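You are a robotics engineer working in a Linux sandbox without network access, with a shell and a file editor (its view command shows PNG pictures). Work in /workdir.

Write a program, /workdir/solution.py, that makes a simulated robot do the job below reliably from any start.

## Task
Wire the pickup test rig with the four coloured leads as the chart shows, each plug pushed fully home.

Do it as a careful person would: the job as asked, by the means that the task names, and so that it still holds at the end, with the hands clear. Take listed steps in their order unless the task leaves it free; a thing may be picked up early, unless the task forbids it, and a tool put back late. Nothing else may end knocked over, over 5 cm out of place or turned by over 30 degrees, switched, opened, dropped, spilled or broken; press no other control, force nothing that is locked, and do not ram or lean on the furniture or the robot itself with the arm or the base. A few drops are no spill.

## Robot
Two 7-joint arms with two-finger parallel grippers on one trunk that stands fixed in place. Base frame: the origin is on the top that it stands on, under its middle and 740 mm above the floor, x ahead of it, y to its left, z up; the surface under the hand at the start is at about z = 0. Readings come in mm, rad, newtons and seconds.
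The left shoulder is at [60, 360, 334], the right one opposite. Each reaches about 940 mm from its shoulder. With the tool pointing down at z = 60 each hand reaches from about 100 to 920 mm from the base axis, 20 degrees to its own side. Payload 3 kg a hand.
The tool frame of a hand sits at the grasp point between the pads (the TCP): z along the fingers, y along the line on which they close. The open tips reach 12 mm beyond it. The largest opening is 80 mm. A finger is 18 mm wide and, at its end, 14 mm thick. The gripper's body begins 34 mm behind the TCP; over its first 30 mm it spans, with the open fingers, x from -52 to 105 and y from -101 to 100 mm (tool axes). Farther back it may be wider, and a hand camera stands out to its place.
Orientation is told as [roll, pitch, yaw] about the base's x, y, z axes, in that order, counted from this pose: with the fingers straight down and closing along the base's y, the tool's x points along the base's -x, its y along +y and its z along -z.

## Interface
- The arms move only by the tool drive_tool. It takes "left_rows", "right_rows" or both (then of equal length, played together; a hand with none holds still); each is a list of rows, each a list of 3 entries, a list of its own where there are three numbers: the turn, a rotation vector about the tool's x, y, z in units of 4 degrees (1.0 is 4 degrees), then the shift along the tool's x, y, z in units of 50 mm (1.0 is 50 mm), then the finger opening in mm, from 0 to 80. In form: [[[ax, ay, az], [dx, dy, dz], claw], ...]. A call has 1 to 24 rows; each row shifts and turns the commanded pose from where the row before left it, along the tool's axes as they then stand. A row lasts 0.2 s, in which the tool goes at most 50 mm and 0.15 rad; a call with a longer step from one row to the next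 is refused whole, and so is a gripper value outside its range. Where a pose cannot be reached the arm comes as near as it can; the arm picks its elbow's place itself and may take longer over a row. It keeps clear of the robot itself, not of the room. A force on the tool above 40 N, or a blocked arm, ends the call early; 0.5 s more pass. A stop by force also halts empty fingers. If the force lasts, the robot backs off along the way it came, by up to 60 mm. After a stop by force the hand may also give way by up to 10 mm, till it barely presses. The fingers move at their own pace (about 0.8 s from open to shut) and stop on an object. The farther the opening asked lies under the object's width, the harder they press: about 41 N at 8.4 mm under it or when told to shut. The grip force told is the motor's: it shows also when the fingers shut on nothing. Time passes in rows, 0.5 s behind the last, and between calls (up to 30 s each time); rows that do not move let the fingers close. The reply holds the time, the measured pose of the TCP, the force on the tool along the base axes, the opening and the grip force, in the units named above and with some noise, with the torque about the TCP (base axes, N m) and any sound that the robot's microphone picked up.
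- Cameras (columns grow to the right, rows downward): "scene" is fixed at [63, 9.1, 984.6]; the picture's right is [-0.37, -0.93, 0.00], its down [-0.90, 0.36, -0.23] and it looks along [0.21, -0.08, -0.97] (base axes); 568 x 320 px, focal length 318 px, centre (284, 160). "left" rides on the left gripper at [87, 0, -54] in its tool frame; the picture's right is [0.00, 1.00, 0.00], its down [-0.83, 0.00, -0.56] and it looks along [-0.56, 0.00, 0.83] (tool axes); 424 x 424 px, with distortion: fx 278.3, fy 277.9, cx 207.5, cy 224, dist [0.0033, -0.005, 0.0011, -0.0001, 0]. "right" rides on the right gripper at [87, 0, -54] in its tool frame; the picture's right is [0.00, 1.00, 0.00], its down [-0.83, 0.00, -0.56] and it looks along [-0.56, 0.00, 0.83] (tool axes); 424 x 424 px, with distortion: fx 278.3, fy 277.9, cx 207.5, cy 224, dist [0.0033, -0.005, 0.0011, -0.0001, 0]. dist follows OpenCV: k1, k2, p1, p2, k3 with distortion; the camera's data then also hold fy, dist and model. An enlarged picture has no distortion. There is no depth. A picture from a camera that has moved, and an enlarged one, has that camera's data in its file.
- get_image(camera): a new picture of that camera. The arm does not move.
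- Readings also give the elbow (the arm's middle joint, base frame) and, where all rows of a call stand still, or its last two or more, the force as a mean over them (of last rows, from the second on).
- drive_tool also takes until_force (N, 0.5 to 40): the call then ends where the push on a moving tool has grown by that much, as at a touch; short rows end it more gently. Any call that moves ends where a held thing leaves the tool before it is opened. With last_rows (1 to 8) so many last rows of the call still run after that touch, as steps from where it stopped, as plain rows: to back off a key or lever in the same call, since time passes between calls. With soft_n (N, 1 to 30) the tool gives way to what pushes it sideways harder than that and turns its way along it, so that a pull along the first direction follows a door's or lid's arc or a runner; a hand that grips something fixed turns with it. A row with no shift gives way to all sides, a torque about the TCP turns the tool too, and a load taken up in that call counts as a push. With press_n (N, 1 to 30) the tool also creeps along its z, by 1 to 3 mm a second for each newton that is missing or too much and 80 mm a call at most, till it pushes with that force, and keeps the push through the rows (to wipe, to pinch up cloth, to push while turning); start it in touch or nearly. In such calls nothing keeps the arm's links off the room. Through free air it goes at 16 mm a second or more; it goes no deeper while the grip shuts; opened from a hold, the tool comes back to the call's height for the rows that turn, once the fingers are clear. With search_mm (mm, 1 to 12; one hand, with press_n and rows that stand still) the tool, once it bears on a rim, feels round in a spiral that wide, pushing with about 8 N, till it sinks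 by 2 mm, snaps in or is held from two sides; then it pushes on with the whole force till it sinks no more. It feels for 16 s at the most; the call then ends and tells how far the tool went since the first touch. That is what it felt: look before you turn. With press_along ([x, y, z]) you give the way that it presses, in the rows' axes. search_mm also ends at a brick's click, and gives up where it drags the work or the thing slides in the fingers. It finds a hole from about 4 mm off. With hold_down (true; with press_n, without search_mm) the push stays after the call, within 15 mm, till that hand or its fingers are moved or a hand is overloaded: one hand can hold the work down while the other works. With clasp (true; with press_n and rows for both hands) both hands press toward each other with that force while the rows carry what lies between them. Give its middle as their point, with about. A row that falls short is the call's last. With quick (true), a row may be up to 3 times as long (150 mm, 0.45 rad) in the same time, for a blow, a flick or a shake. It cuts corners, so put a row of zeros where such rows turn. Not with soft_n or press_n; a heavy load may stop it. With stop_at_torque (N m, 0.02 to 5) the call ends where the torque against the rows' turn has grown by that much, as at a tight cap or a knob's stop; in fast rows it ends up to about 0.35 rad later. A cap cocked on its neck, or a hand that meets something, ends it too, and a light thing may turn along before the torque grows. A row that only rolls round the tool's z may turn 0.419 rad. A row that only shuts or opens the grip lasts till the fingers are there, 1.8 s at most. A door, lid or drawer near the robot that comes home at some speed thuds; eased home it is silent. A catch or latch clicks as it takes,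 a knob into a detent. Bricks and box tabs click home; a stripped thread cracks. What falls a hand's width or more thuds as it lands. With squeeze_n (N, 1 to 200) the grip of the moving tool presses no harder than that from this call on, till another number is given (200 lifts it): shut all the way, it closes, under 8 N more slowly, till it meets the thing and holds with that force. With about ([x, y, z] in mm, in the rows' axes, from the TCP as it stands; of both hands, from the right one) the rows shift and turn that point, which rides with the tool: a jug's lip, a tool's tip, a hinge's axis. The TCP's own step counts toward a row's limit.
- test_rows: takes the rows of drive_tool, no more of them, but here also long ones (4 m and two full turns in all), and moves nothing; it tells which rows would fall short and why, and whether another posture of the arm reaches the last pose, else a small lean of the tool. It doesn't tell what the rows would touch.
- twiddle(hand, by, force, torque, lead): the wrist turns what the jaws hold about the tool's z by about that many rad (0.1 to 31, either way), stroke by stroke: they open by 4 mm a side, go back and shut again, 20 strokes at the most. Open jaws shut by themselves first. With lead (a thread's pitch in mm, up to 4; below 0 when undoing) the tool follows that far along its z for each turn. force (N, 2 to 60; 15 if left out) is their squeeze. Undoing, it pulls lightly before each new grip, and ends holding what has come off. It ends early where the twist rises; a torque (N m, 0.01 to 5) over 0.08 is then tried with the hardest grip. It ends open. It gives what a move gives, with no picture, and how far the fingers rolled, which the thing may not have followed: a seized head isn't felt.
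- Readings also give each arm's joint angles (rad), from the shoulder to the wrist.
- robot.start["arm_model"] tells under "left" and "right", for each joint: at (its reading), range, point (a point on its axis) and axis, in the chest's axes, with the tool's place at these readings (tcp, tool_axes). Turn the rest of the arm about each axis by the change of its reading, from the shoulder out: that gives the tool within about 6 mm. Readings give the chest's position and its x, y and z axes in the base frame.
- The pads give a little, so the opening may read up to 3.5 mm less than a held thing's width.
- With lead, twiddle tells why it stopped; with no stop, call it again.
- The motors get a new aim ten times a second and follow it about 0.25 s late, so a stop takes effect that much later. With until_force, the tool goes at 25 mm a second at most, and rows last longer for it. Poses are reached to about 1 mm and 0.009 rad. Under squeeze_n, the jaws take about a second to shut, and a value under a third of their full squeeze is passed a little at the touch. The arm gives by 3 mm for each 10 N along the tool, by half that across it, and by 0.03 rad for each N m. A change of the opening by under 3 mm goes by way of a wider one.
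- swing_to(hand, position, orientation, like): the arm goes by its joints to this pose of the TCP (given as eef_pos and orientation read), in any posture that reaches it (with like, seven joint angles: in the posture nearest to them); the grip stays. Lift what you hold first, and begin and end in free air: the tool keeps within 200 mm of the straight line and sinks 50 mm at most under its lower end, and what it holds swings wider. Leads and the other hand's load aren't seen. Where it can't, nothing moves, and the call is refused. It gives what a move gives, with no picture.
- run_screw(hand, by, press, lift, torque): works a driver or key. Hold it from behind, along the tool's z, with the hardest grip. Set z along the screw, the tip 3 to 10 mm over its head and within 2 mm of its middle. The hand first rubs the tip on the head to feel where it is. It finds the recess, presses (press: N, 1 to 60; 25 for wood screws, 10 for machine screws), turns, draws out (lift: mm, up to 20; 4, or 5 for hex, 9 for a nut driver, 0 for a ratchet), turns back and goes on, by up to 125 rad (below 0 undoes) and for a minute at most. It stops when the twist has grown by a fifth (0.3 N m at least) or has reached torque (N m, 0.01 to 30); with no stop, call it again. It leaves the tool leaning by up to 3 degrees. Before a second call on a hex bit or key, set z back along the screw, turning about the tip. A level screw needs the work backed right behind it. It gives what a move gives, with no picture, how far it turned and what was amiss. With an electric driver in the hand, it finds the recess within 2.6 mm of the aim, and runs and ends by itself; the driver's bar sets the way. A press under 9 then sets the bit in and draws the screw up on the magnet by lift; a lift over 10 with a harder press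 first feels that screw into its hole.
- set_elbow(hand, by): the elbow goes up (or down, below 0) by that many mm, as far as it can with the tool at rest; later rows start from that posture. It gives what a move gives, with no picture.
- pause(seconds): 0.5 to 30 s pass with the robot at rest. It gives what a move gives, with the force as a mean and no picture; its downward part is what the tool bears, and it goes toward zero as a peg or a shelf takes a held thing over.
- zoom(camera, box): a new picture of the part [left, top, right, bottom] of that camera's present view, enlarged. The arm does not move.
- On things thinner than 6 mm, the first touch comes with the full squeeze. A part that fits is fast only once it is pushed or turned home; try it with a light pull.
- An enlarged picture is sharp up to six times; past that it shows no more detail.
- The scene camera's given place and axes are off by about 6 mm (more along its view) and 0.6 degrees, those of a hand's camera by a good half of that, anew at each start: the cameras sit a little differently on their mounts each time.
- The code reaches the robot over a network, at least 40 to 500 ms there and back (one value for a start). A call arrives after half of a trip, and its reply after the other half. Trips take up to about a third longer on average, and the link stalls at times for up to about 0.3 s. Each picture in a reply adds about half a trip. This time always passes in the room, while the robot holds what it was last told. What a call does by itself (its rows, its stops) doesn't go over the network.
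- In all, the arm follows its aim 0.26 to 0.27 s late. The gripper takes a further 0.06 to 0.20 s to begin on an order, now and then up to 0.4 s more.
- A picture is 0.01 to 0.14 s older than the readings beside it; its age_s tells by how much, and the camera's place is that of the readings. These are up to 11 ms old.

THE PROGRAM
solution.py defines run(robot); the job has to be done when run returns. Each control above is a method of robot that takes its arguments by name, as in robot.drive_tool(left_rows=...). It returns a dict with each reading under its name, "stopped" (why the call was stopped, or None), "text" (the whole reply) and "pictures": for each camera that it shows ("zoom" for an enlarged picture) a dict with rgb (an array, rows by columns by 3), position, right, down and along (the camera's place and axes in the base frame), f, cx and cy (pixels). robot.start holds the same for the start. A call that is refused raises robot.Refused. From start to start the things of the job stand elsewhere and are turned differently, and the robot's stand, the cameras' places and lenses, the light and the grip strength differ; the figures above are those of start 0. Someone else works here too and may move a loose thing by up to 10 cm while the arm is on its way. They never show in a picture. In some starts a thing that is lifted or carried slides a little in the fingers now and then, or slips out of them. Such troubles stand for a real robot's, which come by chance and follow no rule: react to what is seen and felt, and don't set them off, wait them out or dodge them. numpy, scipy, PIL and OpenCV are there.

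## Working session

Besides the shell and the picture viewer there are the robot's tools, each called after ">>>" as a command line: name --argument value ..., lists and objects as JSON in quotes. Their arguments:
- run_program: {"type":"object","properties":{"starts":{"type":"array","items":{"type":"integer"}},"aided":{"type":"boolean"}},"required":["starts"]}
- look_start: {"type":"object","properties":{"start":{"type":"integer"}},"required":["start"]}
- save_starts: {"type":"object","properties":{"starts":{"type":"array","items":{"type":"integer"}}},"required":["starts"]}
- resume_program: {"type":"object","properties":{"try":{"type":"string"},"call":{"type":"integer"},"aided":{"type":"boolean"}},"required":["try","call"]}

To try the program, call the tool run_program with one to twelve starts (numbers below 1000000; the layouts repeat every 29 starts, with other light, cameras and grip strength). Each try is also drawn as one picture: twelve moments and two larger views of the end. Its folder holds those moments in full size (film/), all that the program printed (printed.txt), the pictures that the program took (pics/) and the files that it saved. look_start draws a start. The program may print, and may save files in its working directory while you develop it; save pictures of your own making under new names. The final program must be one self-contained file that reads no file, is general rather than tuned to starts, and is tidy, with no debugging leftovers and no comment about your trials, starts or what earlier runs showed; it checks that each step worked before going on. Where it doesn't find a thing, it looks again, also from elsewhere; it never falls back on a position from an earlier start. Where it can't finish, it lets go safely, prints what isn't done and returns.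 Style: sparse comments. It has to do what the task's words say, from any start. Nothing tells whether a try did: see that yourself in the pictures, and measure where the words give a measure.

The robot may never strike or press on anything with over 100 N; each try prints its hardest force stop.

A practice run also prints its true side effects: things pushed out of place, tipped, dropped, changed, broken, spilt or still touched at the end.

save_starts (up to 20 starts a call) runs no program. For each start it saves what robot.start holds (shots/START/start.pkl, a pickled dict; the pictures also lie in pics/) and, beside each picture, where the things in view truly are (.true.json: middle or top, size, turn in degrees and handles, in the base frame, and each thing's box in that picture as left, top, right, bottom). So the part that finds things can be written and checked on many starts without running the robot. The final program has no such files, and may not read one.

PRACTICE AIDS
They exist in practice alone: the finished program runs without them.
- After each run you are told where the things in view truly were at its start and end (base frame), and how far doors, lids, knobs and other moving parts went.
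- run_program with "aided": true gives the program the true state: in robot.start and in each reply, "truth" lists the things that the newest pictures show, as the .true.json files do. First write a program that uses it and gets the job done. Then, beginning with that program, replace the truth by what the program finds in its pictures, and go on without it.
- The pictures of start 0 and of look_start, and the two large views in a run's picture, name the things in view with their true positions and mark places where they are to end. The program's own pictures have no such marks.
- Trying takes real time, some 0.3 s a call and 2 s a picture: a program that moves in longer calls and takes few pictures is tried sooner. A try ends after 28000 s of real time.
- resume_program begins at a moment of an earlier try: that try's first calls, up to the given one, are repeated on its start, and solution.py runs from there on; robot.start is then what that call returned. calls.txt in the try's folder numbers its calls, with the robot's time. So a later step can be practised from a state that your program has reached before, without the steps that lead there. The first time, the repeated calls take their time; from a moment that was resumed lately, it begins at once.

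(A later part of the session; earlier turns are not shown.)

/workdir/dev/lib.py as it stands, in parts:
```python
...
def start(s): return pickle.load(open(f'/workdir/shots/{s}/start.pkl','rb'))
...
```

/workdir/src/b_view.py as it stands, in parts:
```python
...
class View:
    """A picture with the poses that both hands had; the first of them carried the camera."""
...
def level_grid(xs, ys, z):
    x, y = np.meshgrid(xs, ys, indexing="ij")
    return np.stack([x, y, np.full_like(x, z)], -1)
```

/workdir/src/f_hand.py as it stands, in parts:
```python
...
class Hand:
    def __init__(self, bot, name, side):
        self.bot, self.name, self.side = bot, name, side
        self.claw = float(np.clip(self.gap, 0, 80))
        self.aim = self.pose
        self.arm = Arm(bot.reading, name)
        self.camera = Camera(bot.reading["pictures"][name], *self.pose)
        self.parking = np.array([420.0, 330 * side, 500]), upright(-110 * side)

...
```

```bash
cd /workdir && cat dev/debug.py dev/lib.py dev/t18.py dev/ev.py dev/ed.py mk.sh; ls runs/022_start2 | head -20
```

```text
# ---------------- development wrapper ----------------
import pickle, time, traceback, functools
np.set_printoptions(precision=1, suppress=True, linewidth=200)
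JOB = []; LOG = open('log.txt', 'w'); DBG = dict(views=[], events=[], n=0, clock=0, truth=None)
def log(*a):
    print('%3d %5.1f' % (DBG['n'], DBG['clock']), *a, file=LOG); LOG.flush()
def show(v):
    if isinstance(v, Plug): return '<%s %s %s %.2f>' % (v.colour, v.middle, np.array2string(v.axis, precision=3), v.score)
    if isinstance(v, Grasp): return '<G %s %s %s>' % (v.hand.name, v.tcp, (round(getattr(v.plug,'reach',-1)), v.opening, np.array(Rotation.from_matrix(v.axes@DOWN).as_euler('xyz',True)), round(float(v.cost),1)))
    if isinstance(v, Hand): return v.name
    if isinstance(v, View): return 'v%d' % v.number
    if isinstance(v, (list, tuple)): return '[' + ' '.join(show(x) for x in v) + ']'
    if isinstance(v, float): return '%.1f' % v
    return str(v)[:90] if not hasattr(v, '__next__') else ''
class Spy:
    def __init__(s, robot): s._r = robot; s.start = robot.start; s.Refused = robot.Refused
    def __getattr__(s, name):
        def f(**kw):
            try: r = getattr(s._r, name)(**kw)
            except s.Refused as e:
                log('     . REFUSED', name, np.array(kw.get('position', 0)), np.array(kw.get('like', 0)), str(e)[:60]); raise
            DBG['n'] += 1; DBG['clock'] = r.get('clock', DBG['clock'])
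            if name in ('zoom', 'get_image'): DBG['truth'] = r.get('truth')
            elif name == 'test_rows':
                if 'short' in r['text']: log('   test', r['text'][:130])
            else:
                extra = [l.split('; the commanded')[0][:150] for l in r['text'].split('\n') if not l.startswith(('left_', 'right_', 'chest', 'clock', 'stops so', 'hardest press')) and 'joints allow' not in l]
                opts = {k: v for k, v in kw.items() if not k.endswith('_rows') and k not in ('press_along', 'like', 'orientation', 'hand', 'position')}
                if 'position' in kw: opts = 'swing err %s' % (np.array(r[kw['hand'] + '_eef_pos']) - kw['position'])
                for h in ('left', 'right'):
                    if h + '_rows' in kw or kw.get('hand') == h:
                        log('     .', h[0], len(kw.get(h + '_rows', [])), opts or '', np.array(r[h + '_eef_pos']), 'F', np.array(r[h + '_force']),
                            'g', r[h + '_finger_gap'], 'q', np.array(r[h + '_joint angles']), *extra)
            return r
        return f
def traced(cls, name, args=True):
    inner = getattr(cls, name)
    @functools.wraps(inner)
    def f(self, *a, **k):
        log('>', name, show([x for x in a if not isinstance(x, list)]) if args else '')
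        try: r = inner(self, *a, **k)
        except Trouble as t:
            log('!!', name, t)
            if not hasattr(t, 'seen'):
                t.seen = 1
                if name in ('hand_over', 'insert', 'come_down', 'pick', 'lift'): [self.bot.robot.get_image(camera=c) for c in ('left', 'right')]
            raise
        if r is not None: log('<', name, show(r))
        if name == 'find': log('      truth', [t[1:] for t in DBG['plugs'] if t[0] == a[0]])
        return r
    setattr(cls, name, f)
for _n in dir(Job):
    if _n in TRACE if 'TRACE' in globals() else (not _n.startswith('_') and _n not in ('run', 'standing', 'loose', 'anchor', 'plugs_in', 'neighbours', 'choose', 'rig', 'station') and callable(getattr(Job, _n))): traced(Job, _n)
_plan = plan_grasp
def plan_grasp(*a):
    t = time.process_time(); g = _plan(*a); log('   plan', show(a[0][0][1][0]) if a[0] else '', show(g), '%.1fs' % (time.process_time() - t)); return g
_trace = trace_cable
def trace_cable(plug, views, *a):
    p = _trace(plug, views, *a); DBG['events'].append(('trace', vars(plug), [v.number for v in views], p)); log('   trace', len(p) * 6, p[0], p[-1], p[::5, 2].round()); return p
_look = Hand.look
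def look(self, *a, **k):
    v = _look(self, *a, **k); v.number = DBG['n']
    import sys
    tag = sys._getframe(1).f_code.co_name
    if tag.startswith('<'): tag = sys._getframe(2).f_code.co_name
    T = DBG['truth']; T = T.get('things', T) if isinstance(T, dict) else T
    plugs = [(t['name'].split()[0], t['centre'], t.get('tilt')) for t in T or [] if 'plug' in t['name']]; DBG['plugs'] = plugs
    DBG['views'].append(dict(n=v.number, tag=tag, hand=self.name, f=v.f, centre=v.centre, hands=v.hands, truth=plugs, seated=dict(JOB[0].seated)))
    log('   look', self.name, tag, 'x%.1f' % (v.f / self.camera.f))
    if tag == 'insert':
        p = sys._getframe(1).f_locals['held'].in_base(*self.pose); T = [t for t in plugs if t[0] == p.colour]
        if T: t = min(T, key=lambda t: np.linalg.norm(t[1] - p.middle)); log('      vs truth', p.middle - t[1], 'true tilt', t[2])
    return v
Hand.look = look
def run(robot):
    job = Job(Spy(robot)); JOB.append(job); t0 = time.time()
    try:
        globals().get('main', Job.run)(job)
    except Exception:
        traceback.print_exc(file=LOG); print(traceback.format_exc()[-400:])
    finally:
        rig = job.bot.rig
        pickle.dump(dict(views=DBG['views'], events=DBG['events'], rig=rig and (*rig.origin[:2], rig.yaw),
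                         cams={h.name: vars(h.camera) for h in job.bot.hands}), open('dbg.pkl', 'wb'))
        log('real', round(time.time() - t0)); LOG.close()
import sys,pickle,time,json,glob,os
exec(''.join(open(f).read() for f in sorted(glob.glob('/workdir/src/*.py'))))
sys.path.insert(0,'/workdir/dev'); from grid import grid
np.set_printoptions(precision=2,suppress=True,linewidth=190)
def start(s): return pickle.load(open(f'/workdir/shots/{s}/start.pkl','rb'))
def load(run):
    """views of a run by call number, its rig and events"""
    d=pickle.load(open(f'/workdir/runs/{run}/dbg.pkl','rb')); files=sorted(glob.glob(f'/workdir/runs/{run}/pics/*_zoom.png'),key=lambda f:int(os.path.basename(f).split('_')[0]))
    cams={}
    for h,c in d['cams'].items(): cams[h]=Camera.__new__(Camera); vars(cams[h]).update(c)
    V={}
    for m,f in zip(d['views'],files[len(files)-len(d['views']):]):
        v=View(dict(rgb=cv2.imread(f)[...,::-1].copy(),f=m['f'],cx=m['centre'][0],cy=m['centre'][1]),cams[m['hand']],m['hands']); v.meta=m; v.file=f; V[m['n']]=v
    return V,d['rig'] and Rig(*d['rig']),d['events']
def P(d): return Plug(d['colour'],d['middle'],d['axis'],d['score'])
def draw(v,plugs,size=None):
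    im=v.rgb[...,::-1].copy()
    for i,p in enumerate(plugs):
        col=[(0,255,0),(255,0,255),(255,255,0)][i%3]
        a,b=outline_probes(0); pts=v.project(probe_points(v,p.middle[None],p.axis[None],np.vstack([a,[[TIP,0,0,0],[TAIL,0,0,0]]]))[0])
        for x in pts: cv2.circle(im,tuple(np.round(x).astype(int)),1,col,-1)
    return im
exec(open('/workdir/dev/lib.py').read())
ims=[]
for a in sys.argv[2:]:
    run,n=a.split(':'); V,rig,E=load(f'{sys.argv[1]}_start{run}'); n=int(n)
    k=max(k for k in V if k<=n); im=V[k].rgb[...,::-1].copy(); cv2.putText(im,f'{run}:{k} {V[k].meta["tag"]}',(5,20),0,0.7,(0,255,0),2); ims.append(im)
cv2.imwrite('v/t.png',grid(ims,4,330))
# short digest of runs: python3 dev/ev.py 015
import sys,glob,re
for f in sorted(glob.glob(f'/workdir/runs/{sys.argv[1]}_start*/log.txt'),key=lambda f:int(f.split('start')[1].split('/')[0])):
    L=open(f).read().split('\n'); print('==',f.split('/')[-2],L[-2] if len(L)>1 else '')
    col='';last=None
    for l in L:
        if '> find' in l: col=l.split('[')[1].split(']')[0]
        m=re.match(r'\s*(\d+)\s+\S+ !! (\w+) (.*)',l)
        if m and (m[1],m[3])!=last: print('   ',m[1],col,m[2],m[3][:110]); last=(m[1],m[3])
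        if 'REFUSED' in l or 'leant' in l or 'Traceback' in l or 'Error' in l or '> fetch' in l or '   trace' in l: print('   *',col,l[:10],l[-110:])
def sub(f,a,b):
    f='/workdir/'+f; s=open(f).read(); assert s.count(a)==1,(f,a,s.count(a)); open(f,'w').write(s.replace(a,b))
def block(f,start,end,new):
    f='/workdir/'+f; s=open(f).read(); i=s.index(start); j=s.index(end,i) if end else len(s); open(f,'w').write(s[:i]+new+s[j:])
A,B,C,D,T,E,H,G,J='src/a_geom.py src/b_view.py src/c_rig.py src/d_plug.py src/d_trace.py src/e_arm.py src/f_hand.py src/g_grasp.py src/h_job.py'.split(); DBG='dev/debug.py'
#!/bin/bash
# mk.sh [extra files]: builds solution.py with the development wrapper
cat src/*.py dev/debug.py "$@" > solution.py; python3 -m py_compile solution.py
calls.txt
dbg.pkl
film
film.png
log.txt
pics
printed.txt
solution.py
```

```bash
cd /workdir && sed -n '/^1[5-9][0-9] /,$p' runs/022_start2/log.txt | awk '$1<275' | cut -c1-215 | sed 's/ q \[[^]]*\]//' | grep -v '   look' | head -170
```

```text
150 262.2      . r 4  [ 383.7 -193.7  246.4] F [-0.6 -0.9 -0.6] g 13.3
151 267.1      . l 0 swing err [ 0.3 -0.4  0.2] [420.3 329.6 500.2] F [-0.1  0.3  0.7] g 35.8
152 268.5      . l 1  [420.4 329.5 500.1] F [ 0.4 -0.3  0.8] g 79.9
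152 268.5 < hand_over <white [-7.7  0.  17.5] [-0.389  0.     0.921] 0.90>
152 268.5 > insert [right <white [-7.7  0.  17.5] [-0.389  0.     0.921] 0.90> 6 [ 409.  -290.2   87. ]]
153 272.2      . r 0 swing err [ 0.1 -0.4 -0.3] [ 409.2 -193.6  197.8] F [ 0.3  0.6 -0.1] g 13.3
154 272.2       vs truth [-0.6 -0.5 -1.3] true tilt 1
155 273.8      . r 0 swing err [ 0.5  0.  -0.6] [ 409.6 -193.2  137.5] F [-0.8 -0.5  0.3] g 13.3
156 275.0      . r 0 swing err [ 0.2  0.2 -0. ] [ 409.3 -193.   104.1] F [-0.5 -0.2 -0.4] g 13.3
157 276.8      . r 5 {'until_force': 5} [ 409.8 -193.5   84.5] F [ 2.1 -0.6  2.2] g 13.3
158 280.3      . r 14 {'press_n': 18, 'soft_n': 1} [ 410.  -193.3   69.4] F [-1.6 -0.5 17.7] g 13.3 heard: snap
159 282.1      . r 1  [ 409.8 -193.3   69.4] F [0.5 0.5 0.8] g 20.1
160 283.0      . r 1  [ 409.9 -193.3   69.4] F [ 0.7 -0.1 -0.6] g 20.1
161 284.1      . r 0 swing err [0.3 0.3 0.5] [ 423.9 -193.   102.1] F [ 0.   0.3 -0.6] g 20.1
162 285.9      . r 5  [ 393.6 -192.9  231.8] F [-0.1  0.7  0.1] g 20.1
163 289.7      . r 0 swing err [-0.2  0.3  0.2] [ 419.8 -329.7  500.2] F [ 0.9 -1.  -0.2] g 20.1
164 291.2      . r 1  [ 419.8 -329.6  500. ] F [-0.8 -0.1  0.5] g 79.8
164 291.2 > recover []
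164 291.2 > step []
166 291.2 > find [yellow]
170 291.2 < find [[<yellow [357.6 -30.4   7. ] [-0.429 -0.903  0.   ] 0.70> [v169 v170]] [<yellow [323.7 -10.8   7. ] [-0.504 -0.864  0.   ] 0.69> [v167 v168]]]
170 291.2       truth [([324.0, -10.0, 7.0], 90), ([358.0, -31.0, 7.0], 90)]
170 291.2    plan <yellow [357.6 -30.4   7. ] [-0.429 -0.903  0.   ] 0.70> <G left [345.8 -52.6  15.5] (-1, 20.0, array([ -4.1, -10. ,  41.3]), 10.1)> 0.3s
170 291.2    plan <yellow [323.7 -10.8   7. ] [-0.504 -0.864  0.   ] 0.69> <G right [311.6 -31.5  12.8] (-1, 20.0, array([ 0. ,  0. , 59.8]), 1.2)> 0.1s
170 291.2 > wire [<G right [311.6 -31.5  12.8] (-1, 20.0, array([ 0. ,  0. , 59.8]), 1.2)>]
170 291.2 > pick [<G right [311.6 -31.5  12.8] (-1, 20.0, array([ 0. ,  0. , 59.8]), 1.2)>]
171 298.7      . r 0 swing err [0.1 0.2 0.3] [311.7 -31.3 118.1] F [-0.1 -0.3  0. ] g 79.8
172 298.7    plan <yellow [324.4  -8.9   7. ] [-0.508 -0.861  0.   ] 0.88> <G right [312.2 -29.6  12.8] (-1, 20.0, array([ 0. ,  0. , 59.5]), 1.2)> 0.1s
172 298.7 > come_down [<G right [312.2 -29.6  12.8] (-1, 20.0, array([ 0. ,  0. , 59.5]), 1.2)>]
173 301.8      . r 1  [311.7 -31.4 117.9] F [0.4 1.1 0.2] g 19.9
174 303.2      . r 0 swing err [ 0.4  0.1 -0.3] [312.6 -29.5  29.5] F [0.7 0.6 0.5] g 19.9
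175 305.0      . r 5 {'until_force': 4} [312.7 -29.4  13. ] F [ 1.1 -0.1  0.9] g 19.9
176 306.2      . r 1  [312.6 -29.3  13.1] F [-0.7  0.   0.8] g 4.9
176 306.2 < pick <yellow [-23.6   0.    6.1] [ 1.    -0.    -0.002] 0.88>
176 306.2 > lift [right 125 None]
177 307.3      . r 2  [312.3 -30.1  33.3] F [0.9 1.  0.2] g 4.9
178 308.9      . r 4  [311.3 -28.8 125.1] F [ 0.9  0.3 -0.7] g 4.9
178 308.9 > hand_over [right <yellow [-23.6   0.    6.1] [ 1.    -0.    -0.002] 0.88> 29.1 None]
179 311.5      . r 0 swing err [ 0.1 -0.3 -0.5] [279.9  49.7 209.5] F [-0.5  0.2  0.8] g 4.9
180 314.0      . l 0 swing err [-0.3 -0.1 -0.1] [380.   83.7 237.4] F [ 0.1 -0.8  0. ] g 79.9
181 315.4      . l 1  [380.1  84.1 237.5] F [ 0.3 -0.4 -0.6] g 37.5
182 316.7      . l 0 swing err [0.4 0.1 0.1] [352.9  78.7 227.6] F [ 0.2 -0.3  0.1] g 37.5
183 319.0      . l 8 {'until_force': 8} [316.4  72.1 214.6] F [ 0.6 -0.3 -0.1] g 37.5
184 320.4      . l 1  [316.7  72.2 214.6] F [-0.2 -0.8  0.4] g 12.6
185 321.5      . r 1  [279.8  49.6 209.4] F [-0.4  0.3  1.1] g 35.9
186 323.1      . l 4  [391.   86.  240.8] F [ 0.4  0.1 -0.4] g 12.6
187 327.9      . r 0 swing err [-0.5 -0.1  0. ] [ 419.5 -330.1  500. ] F [ 0.8  0.4 -0.2] g 35.9
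188 329.3      . r 1  [ 419.5 -329.9  499.9] F [-0.3  0.5  0.4] g 79.9
188 329.3 < hand_over <yellow [-7.3  0.  18. ] [-0.391  0.     0.92 ] 0.88>
188 329.3 > insert [left <yellow [-7.3  0.  18. ] [-0.391  0.     0.92 ] 0.88> 1 None]
189 332.8      . l 0 swing err [-0.1  0.5 -0. ] [410.7  90.2 198.4] F [-0.5 -0.5 -0.2] g 12.6
190 332.8       vs truth [0.4 0.2 2. ] true tilt 1
191 334.3      . l 0 swing err [-0.2  0.2  0.4] [410.6  89.9 138.8] F [-0.7  0.2 -0.3] g 12.6
192 335.4      . l 0 swing err [-0.1  0.2  0.1] [410.7  89.9 104.5] F [0.6 0.  0.2] g 12.6
193 337.2      . l 5 {'until_force': 5} [410.5  90.2  89.8] F [ 0.4  0.1 -2.1] g 12.6 stopped in row 5 (left hand): the force on the tool changed by as much as was asked
194 340.7      . l 14 {'press_n': 18, 'soft_n': 1} [410.9  89.9  72.3] F [-0.9  0.8 18.2] g 12.6 heard: snap
195 342.3      . l 1  [410.9  89.9  72.2] F [-1.2  0.3 -0.3] g 19.7
196 343.2      . l 1  [410.9  89.9  72.3] F [0.2 0.7 0.1] g 19.7
197 344.3      . l 0 swing err [0.4 0.3 0.2] [425.1  90.  104.7] F [ 0.8  0.  -1. ] g 19.7
198 346.0      . l 5  [394.2  89.7 234.7] F [ 0.9 -0.2 -0.6] g 19.7
199 350.1      . l 0 swing err [ 0.2  0.  -0.1] [420.2 330.  499.9] F [-1.3 -1.3 -0.4] g 19.7
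200 351.6      . l 1  [420.2 330.  500. ] F [ 0.6 -0.2 -0.3] g 79.7
200 351.6 > recover []
200 351.6 > step []
202 351.6 > find [yellow]
204 351.6 < find [[<yellow [357.7 -31.9   7. ] [-0.247 -0.969  0.   ] 0.74> [v203 v204]]]
204 351.6       truth [([410.0, 90.0, 51.0], 0), ([358.0, -32.0, 7.0], 90)]
204 351.6    plan <yellow [357.7 -31.9   7. ] [-0.247 -0.969  0.   ] 0.74> None 0.3s
204 351.6    plan <yellow [357.7 -31.9   7. ] [-0.247 -0.969  0.   ] 0.74> None 0.3s
204 351.6 > fetch [yellow]
205 359.8      . l 0 swing err [-0.3 -0.2  0. ] [329.5 -32.1 330. ] F [0.3 0.4 0.2] g 79.7
207 359.8 > find [yellow]
209 359.8 < find [[<yellow [357.3 -31.8   7. ] [-0.261 -0.965  0.   ] 0.84> [v208 v209]]]
209 359.8       truth [([410.0, 90.0, 51.0], 0), ([358.0, -32.0, 7.0], 90)]
212 367.6      . l 0 swing err [-0.2  0.1  0. ] [419.8 330.1 500. ] F [-0.3  0.   0.1] g 79.7
212 367.6    plan <yellow [357.3 -31.8   7. ] [-0.261 -0.965  0.   ] 0.84> None 0.2s
213 367.6 > tow [<yellow [357.3 -31.8   7. ] [-0.261 -0.965  0.   ] 0.84>]
213 367.6    trace 246 [365.3  -1.8   5.3] [293.7 158.9  39.6] [ 5.  6.  9. 18. 29. 36. 41. 38. 40.]
213 367.6    plan <yellow [366.9  10.    6. ] [ 0.028 -1.     0.   ] 0.00> <G right [341.4 133.9  36. ] (144, 26.0, array([  0. ,   0. , 100.6]), 5.0)> 0.3s
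213 367.6 > open_spot [[357.3 -31.8   7. ] <G right [341.4 133.9  36. ] (144, 26.0, array([  0. ,   0. , 100.6]), 5.0)> v210]
213 367.6 < open_spot [-52.5   1.8   0. ]
214 387.5      . r 0 swing err [-0.1  0.2 -0.1] [341.3 134.1 140.9] F [ 0.1 -0.2  1. ] g 79.9
214 387.5 > come_down [<G right [341.4 133.9  36. ] (144, 26.0, array([  0. ,   0. , 100.6]), 5.0)>]
215 388.9      . r 1  [341.4 133.7 140.9] F [-0.4  0.3 -0.2] g 25.6
216 390.2      . r 0 swing err [-0.3 -0.1  0.4] [341.1 133.8  53.4] F [0.3 0.6 0.3] g 25.6
217 392.0      . r 5 {'until_force': 4} [341.8 134.7  35.6] F [-0.1 -0.2 -0.3] g 25.6
218 393.5      . r 1  [341.8 134.6  35.7] F [-0.2 -0.3  0.3] g 3.2
219 394.9      . r 2 {'until_force': 5} [341.5 133.9  50.8] F [-0.9 -0.2 -0.6] g 3.2
220 397.7      . r 6 {'until_force': 5} [302.4 135.1  53.2] F [ 4.3 -1.   1.4] g 3.1 stopped in row 6 (right hand): the force on the tool changed by as much as was asked
221 399.0      . r 2 {'until_force': 4} [303.3 135.2  40.1] F [ 4.8 -2.   2.5] g 3.1
222 400.6      . r 1  [303.1 135.1  39.2] F [ 0.  -0.5  0.2] g 26.3
223 402.8      . r 4  [303.  135.2 147.3] F [ 2.8 -0.9 -1.4] g 26.0
223 402.8 > recover []
224 403.8      . r 1  [303.1 134.1 149.4] F [ 3.4 -1.4 -3.6] g 25.9
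225 406.6      . r 0 swing err [-0.2 -0.4  0.1] [ 419.8 -330.4  500.1] F [-0.6 -0.1 -0.2] g 25.3 heard: pop, thud, thud
226 408.1      . r 1  [ 420.  -330.1  499.8] F [-0.1  0.2 -0.7] g 80.0
226 408.1 > step []
228 408.1 > find [yellow]
230 408.1 < find [[<yellow [ 435.5 -262.8   47.4] [-0.641  0.767 -0.023] 0.89> [v229 v230]]]
230 408.1       truth [([437.0, -262.0, 52.0], 86), ([501.0, -268.0, 18.0], 63)]
230 408.1    plan <yellow [ 435.5 -262.8   47.4] [-0.641  0.767 -0.023] 0.89> None 0.1s
230 408.1    plan <yellow [ 435.5 -262.8   47.4] [-0.641  0.767 -0.023] 0.89> None 0.2s
230 408.1 > fetch [yellow]
231 414.8      . r 0 swing err [ 0.2  0.5 -0.2] [ 330.  -259.5  329.8] F [-0.7 -0.1 -0.5] g 80.0
233 414.8 > find [yellow]
235 414.8 < find [[<yellow [ 437.1 -262.1   49.3] [-0.648  0.761 -0.029] 0.91> [v234 v235]]]
235 414.8       truth [([437.0, -262.0, 52.0], 86), ([501.0, -268.0, 18.0], 63)]
238 421.7      . r 0 swing err [-0.1  0.  -0.4] [ 419.9 -330.   499.6] F [ 0.7 -0.3  0.7] g 80.0
238 421.7    plan <yellow [ 437.1 -262.1   49.3] [-0.648  0.761 -0.029] 0.91> None 0.2s
239 421.7 > tow [<yellow [ 437.1 -262.1   49.3] [-0.648  0.761 -0.029] 0.91>]
239 421.7    trace 246 [ 458.3 -286.5   51.8] [ 399.4 -426.9   24.6] [52. 50. 40. 23.  7.  2.  1. 13. 25.]
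239 421.7    plan <yellow [ 460.9 -298.2   51.8] [-0.088  0.996  0.   ] 0.00> <G right [ 428.1 -375.3   14. ] (108, 26.0, array([ 0. ,  0. , 57.7]), 6.2)> 0.4s
239 421.7 > open_spot [[ 437.1 -262.1   49.3] <G right [ 428.1 -375.3   14. ] (108, 26.0, array([ 0. ,  0. , 57.7]), 6.2)> v236]
239 421.7 < open_spot [-132.2  292.1   -0. ]
240 436.9      . r 0 swing err [ 0.1  0.2 -0.1] [ 428.2 -375.1  118.9] F [-0.2 -0.2  0. ] g 80.0
240 436.9 > come_down [<G right [ 428.1 -375.3   14. ] (108, 26.0, array([ 0. ,  0. , 57.7]), 6.2)>]
241 438.4      . r 1  [ 428.3 -375.3  118.7] F [ 0.2  0.1 -0.3] g 26.3
242 439.9      . r 0 swing err [ 0.3 -0.3  0.3] [ 428.4 -375.6   31.3] F [ 0.3  0.5 -0.4] g 26.3
243 441.9      . r 5 {'until_force': 4} [ 428.6 -375.6   16.3] F [-1.2  0.3  2.5] g 26.3 stopped in row 5 (right hand): the force on the tool changed by as much as was asked
244 442.9      . r 1  [ 428.  -375.    16.9] F [ 0.3 -1.1  1.2] g 26.3
245 444.0      . r 1  [ 428.2 -375.    17.4] F [ 0.5 -0.1  1.6] g 3.3
246 451.6      . r 18 {'until_force': 5} [ 429.  -374.8  188.1] F [-0.5  0.3 -0.8] g 3.3
247 465.1      . r 24 {'until_force': 5} [294.5 -84.  189.1] F [ 0.3  0.  -0.6] g 3.3
248 472.7      . r 18 {'until_force': 4} [294.9 -83.1  17.2] F [-0.1  0.1  0.3] g 3.3
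249 474.1      . r 1  [295.  -83.2  17.5] F [ 0.  -0.2 -0.7] g 26.1
250 476.1      . r 4  [295.3 -83.6 127.2] F [ 0.1  0.1 -0.8] g 26.1
250 476.1 > recover []
251 477.1      . r 1  [294.9 -82.6 149.7] F [-0.4 -0.8  0.1] g 26.1
252 479.8      . r 0 swing err [-0.4 -0.1  0.3] [ 419.6 -330.1  500.3] F [-1.   0.3 -1. ] g 26.1
253 481.6      . r 1  [ 419.8 -329.9  499.4] F [ 0.4  0.1 -1.1] g 79.8
253 481.6 > step []
255 481.6 > find [yellow]
263 481.6 < find []
263 481.6       truth [([529.0, -517.0, 7.0], 90), ([445.0, -321.0, 52.0], 90)]
263 481.6 > fetch [yellow]
264 491.7      . l 0 swing err [0.6 0.3 0.1] [330.4  59.5 330.1] F [-0.6 -0.1  0.2] g 79.7
266 491.7 > find [yellow]
268 491.7 < find [[<yellow [ 444.3 -315.4    7. ] [-0.899  0.438  0.   ] 0.98> [v267 v268]]]
268 491.7       truth [([529.0, -517.0, 7.0], 90), ([445.0, -321.0, 52.0], 90)]
271 498.9      . l 0 swing err [-0.2  0.   0.3] [419.8 330.  500.3] F [ 0.8 -0.3 -0.6] g 79.7
271 498.9    plan <yellow [ 444.3 -315.4    7. ] [-0.899  0.438  0.   ] 0.98> None 0.2s
272 498.9 > tow [<yellow [ 444.3 -315.4    7. ] [-0.899  0.438  0.   ] 0.98>]
272 498.9    trace 6 [ 475.1 -329.5    8.6] [ 475.1 -329.5    8.6] [9.]
272 498.9    plan  None 0.0s
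272 498.9 !! tow the yellow cable cannot be gripped
272 498.9 !! fetch the yellow cable cannot be gripped
272 498.9 > recover []
272 498.9 > step []
274 498.9 > find [blue]
```

View /workdir/runs/022_start2/film.png

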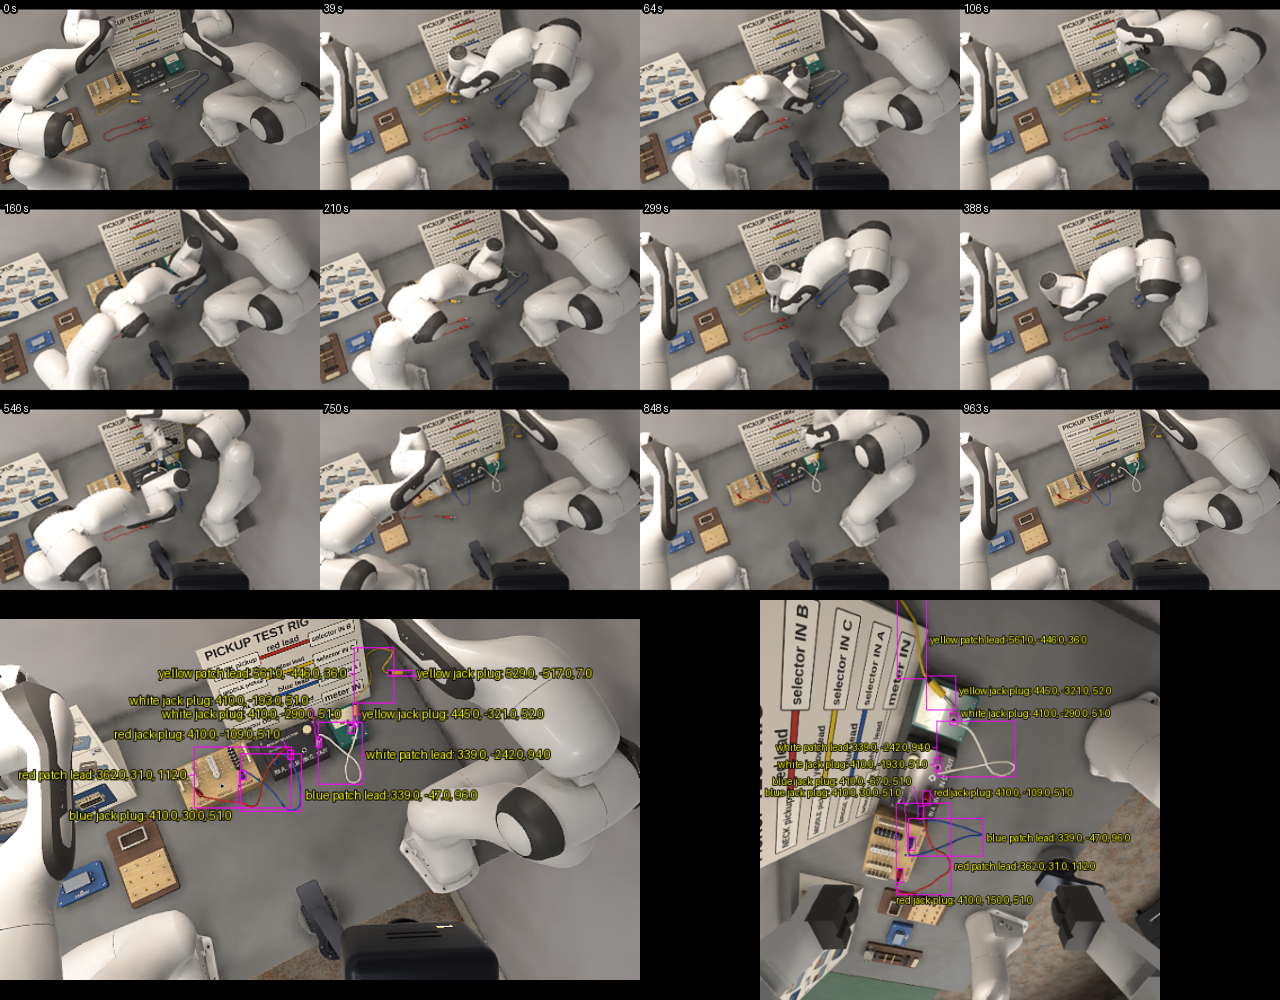

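```bash
cd /workdir && f(){ awk -v a=$2 -v b=$3 '$1>=a && $1<=b' runs/022_start$1/log.txt | sed 's/ q \[[^]]*\]//; s/swing err \[[^]]*\]/sw/' | grep -v '   look' | cut -c1-190; }; f 7 87 101; echo ...; f 7 228 240; echo ...; f 7 384 412 | head -60
```

```text
 87 130.3 > tow [<white [ 308.2 -177.2    7. ] [-0.169  0.986  0.   ] 0.85>]
 87 130.3    trace 240 [ 314.8 -212.1    5.1] [ 285.7 -402.     3.1] [ 5.  5.  3.  9. 32. 36. 15.  1.]
 87 130.3    plan <white [ 315.1 -224.     6. ] [-0.016  1.     0.   ] 0.00> <G left [ 316.  -235.9   12.8] (24, 18.0, array([  0. ,   0. , -81.6]), 3.8)> 0.2s
 87 130.3 > open_spot [[ 308.2 -177.2    7. ] <G left [ 316.  -235.9   12.8] (24, 18.0, array([  0. ,   0. , -81.6]), 3.8)> v84]
 87 130.3 < open_spot [-53.3  47.2   0. ]
 88 149.6      . l 0 sw [ 315.8 -236.2  117.8] F [ 0.1 -0.3 -0.8] g 80.4
 88 149.6 > come_down [<G left [ 316.  -235.9   12.8] (24, 18.0, array([  0. ,   0. , -81.6]), 3.8)>]
 89 150.8      . l 1  [ 315.8 -236.1  117.8] F [0.5 0.3 0.7] g 18.0
 90 152.0      . l 0 sw [ 315.8 -235.8   30.2] F [ 0.6 -0.5  0.4] g 18.0
 91 153.6      . l 5 {'until_force': 4} [ 316.  -235.5   12.7] F [0.2 0.4 0. ] g 18.0
 92 154.7      . l 1  [ 316.  -235.5   12.7] F [-0.2  0.   0.7] g 3.6
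 93 156.0      . l 2 {'until_force': 5} [ 316.4 -236.1   28.2] F [-0.8 -0.7  0. ] g 3.6
 94 157.6      . l 8 {'until_force': 5} [ 304.7 -227.8   28.5] F [ 0.4 -3.1  0.2] g 3.5 stopped in row 3 (left hand): the force on the tool changed by as much as was asked
 95 158.6      . l 2 {'until_force': 4} [ 305.4 -228.1   27.6] F [-0.7 -0.1  0.5] g 3.6 stopped in row 2 (left hand): the force on the tool changed by as much as was asked
 96 159.7      . l 1  [ 303.5 -228.7   28.2] F [-2.2 -6.   0.2] g 17.7
 97 160.7      . l 4  [ 304.2 -227.9   32.9] F [ 0.  -0.1  0.1] g 18.2 stopped in row 2 (left hand): the force on the tool passed its limit at 40 N (the readings are from after the stop)
 97 160.7 !! tow the left hand was stopped: stopped in row 2 (left hand): the force on the tool passed its limit at 40 N (the readings are from after the stop); the commanded pose is now the
 97 160.7 !! fetch the left hand was stopped: stopped in row 2 (left hand): the force on the tool passed its limit at 40 N (the readings are from after the stop); the commanded pose is now t
 97 160.7 > recover []
 98 162.2      . l 4  [ 304.4 -228.2  150.2] F [0.2 0.4 0.5] g 18.2
 99 165.2      . l 0 sw [419.2 330.  500.2] F [-0.1 -0.1  0.9] g 18.2
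100 166.7      . l 1  [420.2 330.3 500.2] F [-0.7  0.2 -1.1] g 79.3
100 166.7 > step []
...
228 376.2      . r 1  [ 265.1 -122.7  214.7] F [-0.2 -1.   0. ] g 13.3
229 377.5      . l 1  [ 230.  -100.3  209.4] F [-0.9 -0.1  0.6] g 36.1
230 378.9      . r 4  [ 340.1 -136.7  241. ] F [-0.3 -0.8 -0.3] g 13.3
231 381.9      . l 0 sw [458.  182.2 403.9] F [0.8 0.6 0. ] g 36.1
232 384.8      . l 0 sw [419.7 329.9 499.7] F [ 0.4 -0.4 -0.5] g 36.1
233 386.0      . l 1  [419.8 329.9 499.7] F [ 0.   0.2 -0.2] g 79.4
233 386.0 < hand_over <blue [-7.1 -0.  16.1] [-0.393  0.     0.92 ] 0.91>
233 386.0 > insert [right <blue [-7.1 -0.  16.1] [-0.393  0.     0.92 ] 0.91> 3 None]
233 386.0 !! insert the right arm cannot reach [360. -67. 197.]
235 386.0 !! wire the right arm cannot reach [360. -67. 197.]
235 386.0 > recover []
235 386.0 > lay_down [right]
236 387.3      . r 1  [ 340.6 -135.9  251.3] F [-0.5 -0.2 -0.9] g 13.3
237 391.7      . r 0 sw [249.7 -89.5 120.1] F [ 0.2 -0.6 -1.2] g 13.3
238 392.6      . r 1  [250.  -89.6  89.7] F [-0.3 -0.3 -0.1] g 13.3
239 395.5      . r 16 {'until_force': 3} [250.2 -89.3  42.1] F [ 0.2  0.1 -0.3] g 13.3 stopped in row 12 (right hand): the force on the tool changed by as much as was asked
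240 396.6      . r 1  [250.3 -89.2  42.2] F [ 0.8 -0.2  0. ] g 23.3
...
384 610.4 > find [red]
390 610.4 < find [[<red [119.5 -36.3   7. ] [-0.754 -0.657  0.   ] 0.53> [v385 v386]]]
390 610.4       truth [([121.0, -39.0, 7.0], 90), ([360.0, 150.0, 51.0], 0)]
390 610.4    plan <red [119.5 -36.3   7. ] [-0.754 -0.657  0.   ] 0.53> None 1.6s
390 610.4    plan <red [119.5 -36.3   7. ] [-0.754 -0.657  0.   ] 0.53> None 1.7s
390 610.4 > fetch [red]
391 622.0      . l 0 sw [279.5 -36.6 330.2] F [-0.3  0.6  0.1] g 79.6
393 622.0 > find [red]
395 622.0 < find [[<red [120.1 -39.6   7. ] [-0.762 -0.648  0.   ] 0.77> [v394 v395]]]
395 622.0       truth [([121.0, -39.0, 7.0], 90), ([360.0, 150.0, 51.0], 0)]
398 629.1      . l 0 sw [420.  330.4 499.7] F [-0.2  0.5  0. ] g 79.6
398 629.1    plan <red [120.1 -39.6   7. ] [-0.762 -0.648  0.   ] 0.77> None 1.7s
399 629.1 > tow [<red [120.1 -39.6   7. ] [-0.762 -0.648  0.   ] 0.77>]
399 629.1    trace 246 [146.8 -15.4   6. ] [272.3 132.3  42. ] [ 6.  7.  7.  8.  9.  3.  2. 14. 42.]
399 629.1    plan <red [155.2  -7.    6. ] [-0.754 -0.657  0.   ] 0.00> <G left [164.6   0.3  12.8] (24, 26.0, array([   0. ,    0. , -142.5]), 1.9)> 0.3s
399 629.1 > open_spot [[120.1 -39.6   7. ] <G left [164.6   0.3  12.8] (24, 26.0, array([   0. ,    0. , -142.5]), 1.9)> v396]
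399 629.1 < open_spot [114.8 -70.4   0. ]
400 650.5      . l 0 sw [164.5  -0.2 117.7] F [ 0.5 -0.3 -0.1] g 79.6
400 650.5 > come_down [<G left [164.6   0.3  12.8] (24, 26.0, array([   0. ,    0. , -142.5]), 1.9)>]
401 652.0      . l 1  [164.6  -0.3 117.9] F [-0.2 -0.4  0.8] g 26.4
402 653.4      . l 0 sw [164.3   0.3  29.9] F [0.  0.1 0.2] g 26.4
403 655.1      . l 5 {'until_force': 4} [164.5   1.   12.7] F [ 0.  -0.1  0.1] g 26.4
404 656.3      . l 1  [164.5   1.1  12.7] F [-0.7  0.4  0.1] g 3.1
405 657.6      . l 2 {'until_force': 5} [164.6   0.8  28.1] F [ 0.3 -0.6  0.2] g 3.1
406 663.7      . l 14 {'until_force': 5} [279.7 -69.6  27.9] F [-1.2  1.8 -0.6] g 3.1
407 664.8      . l 2 {'until_force': 4} [279.4 -70.2  17.6] F [-1.5 -0.8  2. ] g 3.1
408 666.1      . l 1  [279.8 -69.8  16.8] F [-0.4 -0.2  1.4] g 26.0
409 667.5      . l 4  [279.9 -68.3 122.2] F [ 0.3  2.9 -8.9] g 26.0
409 667.5 > recover []
410 668.4      . l 1  [279.9 -70.3 151.9] F [ 0.5  1.  -6.1] g 26.0
411 669.7      . l 0 sw [321.  -51.5 171.8] F [ -3.6  -6.4 -13.2] g 26.0 heard: pop stopped (left hand): the force on the tool passed its limit at 44 N (the readings are from after the stop)
411 669.7 !! recover the left hand was stopped: stopped (left hand): the force on the tool passed its limit at 44 N (the readings are from after the stop); the commanded pose is now the meas
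411 669.7 real 1425
```

View /workdir/runs/022_start7/film.png

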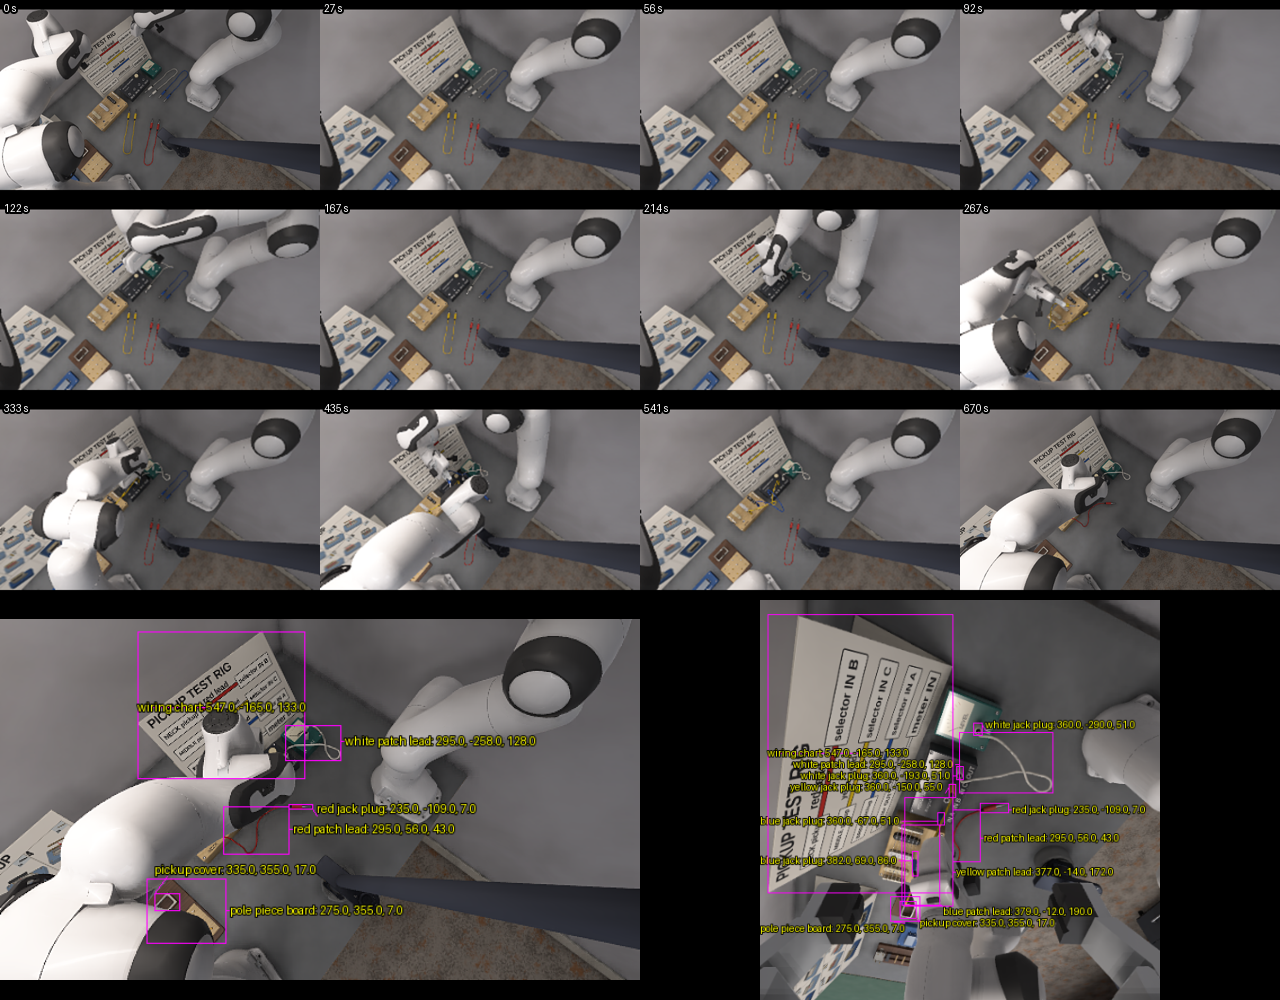

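```bash
cd /workdir && f(){ awk -v a=$2 -v b=$3 '$1>=a && $1<=b' runs/022_start$1/log.txt | sed 's/swing err \[[^]]*\]/sw/' | grep -v '   look' | cut -c1-230; }; grep -n "passed its limit" runs/022_start13/log.txt | cut -c1-250; f 17 286 295; echo ...; f 21 274 283 | sed 's/ q \[[^]]*\]//' ; echo; for s in 0 8 13 16 17 21; do echo == $s; grep -o 'heard: .*' runs/022_start$s/log.txt | sort | uniq -c; done
```

```text
467:323 555.3      . r 1  [251.2  55.7  12.2] F [ 0.9  0.8 -0.8] g 5.1 q [ 1.1  0.5  0.   2.5 -0.   0.2  0.2] stopped in row 1 (right hand): the force on the tool passed its limit at 40 N (the readings are from after the stop)
286 563.2 > find [red]
290 563.2 < find [[<red [153.7 -71.1   7. ] [-0.354 -0.935  0.   ] 0.86> [v287 v288]] [<red [206.4 -74.    7. ] [ 0.102 -0.995  0.   ] 0.84> [v289 v290]]]
290 563.2       truth [([154.0, -71.0, 8.0], 92), ([207.0, -74.0, 7.0], 90)]
290 563.2    plan <red [153.7 -71.1   7. ] [-0.354 -0.935  0.   ] 0.86> <G left [144.7 -94.6  13.8] (-1, 20.0, array([  0. , -10. ,  69.3]), 3.1)> 0.7s
290 563.2    plan <red [206.4 -74.    7. ] [ 0.102 -0.995  0.   ] 0.84> <G left [208.8 -97.9  12.8] (-1, 20.0, array([ 0. ,  0. , 95.8]), 2.0)> 0.2s
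290 563.2 > wire [<G left [208.8 -97.9  12.8] (-1, 20.0, array([ 0. ,  0. , 95.8]), 2.0)>]
290 563.2 > pick [<G left [208.8 -97.9  12.8] (-1, 20.0, array([ 0. ,  0. , 95.8]), 2.0)>]
291 572.9      . l 0 sw [278.4 -73.5 138.9] F [26.5 10.5 -5.2] g 76.0 q [ 1.1  0.2  0.   2.4 -0.1  0.6 -3.2] stopped (left hand): the force on the tool passed its limit at 51 N (the readings are from after the stop)
291 572.9 !! pick the left hand was stopped: stopped (left hand): the force on the tool passed its limit at 51 N (the readings are from after the stop); the commanded pose is now the measured one
293 572.9 !! wire the left hand was stopped: stopped (left hand): the force on the tool passed its limit at 51 N (the readings are from after the stop); the commanded pose is now the measured one
293 572.9 > recover []
294 575.6      . l 1  [280.  -72.2 149.3] F [28.1 10.2 -6.4] g 76.0 q [ 1.1  0.1  0.   2.4 -0.1  0.6 -3.2]
295 578.6      . l 0 sw [419.4 330.2 499.9] F [0.6 0.1 0.5] g 80.1 q [ 0.  -0.6  0.   2.2  0.   1.5 -1.9]
295 578.6 > step []
...
274 424.3 < find [[<red [258.1  -1.    7. ] [ 0.214 -0.977  0.   ] 0.91> [v273 v274]] [<red [219.4  -9.9   7. ] [ 0.219 -0.976  0.   ] 0.91> [v271 v272]]]
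274 424.3       truth [([219.0, -12.0, 7.0], 90), ([258.0, -3.0, 7.0], 90)]
274 424.3    plan <red [258.1  -1.    7. ] [ 0.214 -0.977  0.   ] 0.91> <G right [263.2 -24.4  12.8] (-1, 20.0, array([  0. ,   0. , 102.4]), 1.1)> 0.1s
274 424.3    plan <red [219.4  -9.9   7. ] [ 0.219 -0.976  0.   ] 0.91> <G right [224.7 -33.3  12.8] (-1, 20.0, array([  0. ,   0. , 102.6]), 1.4)> 0.1s
274 424.3 > wire [<G right [263.2 -24.4  12.8] (-1, 20.0, array([  0. ,   0. , 102.4]), 1.1)>]
274 424.3 > pick [<G right [263.2 -24.4  12.8] (-1, 20.0, array([  0. ,   0. , 102.4]), 1.1)>]
275 429.2      . r 0 sw [434.5 -83.  208.9] F [ 0.5  0.3 -0.4] g 79.6
276 431.6      . r 0 sw [269.9 -22.1 119.2] F [24.4  5.1 -2.4] g 76.2
277 431.6    plan <red [257.9  -1.7   7. ] [ 0.214 -0.977  0.   ] 0.89> <G right [263.1 -25.1  12.8] (-1, 20.0, array([  0. ,   0. , 102.4]), 1.1)> 0.1s
277 431.6 > come_down [<G right [263.1 -25.1  12.8] (-1, 20.0, array([  0. ,   0. , 102.4]), 1.1)>]
278 434.2      . r 1  [263.2 -24.1 117.7] F [-0.2 -0.1 -0.2] g 19.8
279 435.5      . r 0 sw [264.3 -24.3  30.9] F [4.2 0.2 1.5] g 19.5
280 437.0      . r 5 {'until_force': 4} [265.8 -24.1  23.6] F [ 2.4 -0.1  2.6] g 19.4 stopped in row 5 (right hand): the force on the tool changed by as much as was asked
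281 437.8      . r 1  [264.5 -23.9  24.5] F [ 3.8 -0.1  1.9] g 19.4
281 437.8 !! come_down the fingers came down on something
283 437.8 !! pick the fingers came down on something
283 437.8 !! wire the fingers came down on something
283 437.8 > recover []

== 0
      6 heard: snap
      1 heard: snap stopped in row 10 (left hand): it sank and bears again, or is held from two sides
      1 heard: snap stopped in row 10 (right hand): it sank and bears again, or is held from two sides
== 8
      6 heard: snap
      1 heard: snap stopped in row 10 (left hand): it sank and bears again, or is held from two sides
      1 heard: snap stopped in row 10 (right hand): it sank and bears again, or is held from two sides
== 13
      6 heard: snap
      1 heard: snap stopped in row 10 (left hand): it sank and bears again, or is held from two sides
      1 heard: snap stopped in row 10 (right hand): it sank and bears again, or is held from two sides
== 16
      7 heard: snap
      1 heard: snap stopped in row 10 (left hand): it sank and bears again, or is held from two sides
== 17
      7 heard: snap
      1 heard: snap stopped in row 10 (left hand): it sank and bears again, or is held from two sides
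== 21
      8 heard: snap
```

```bash
cd /workdir && python3 - <<'E'
exec(open('dev/lib.py').read())
ims=[]
for s in range(29):
    st=start(s); p=st['pictures']['scene']
    v=View(p,None,[(np.zeros(3),np.eye(3),0)])
    eye=np.array(p['position']); ax=np.column_stack([p[k] for k in('right','down','along')])
    g=level_grid(np.arange(520,40,-2.5),np.arange(330,-530,-2.5),5.)
    d=(g-eye)@ax; px=(np.array([p['cx'],p['cy']])+p['f']*d[...,:2]/d[...,2:]).astype(np.float32)
    im=cv2.remap(p['rgb'][...,::-1].copy(),px,None,cv2.INTER_LINEAR); cv2.putText(im,str(s),(5,20),0,0.7,(0,255,0),2); ims.append(im)
H=[np.hstack(ims[i:i+5]+[np.zeros_like(ims[0])]*(5-len(ims[i:i+5]))) for i in range(0,29,5)]
cv2.imwrite('v/all.png',np.vstack(H)); print(np.vstack(H).shape)
E
```

```text
(1152, 1720, 3)
```

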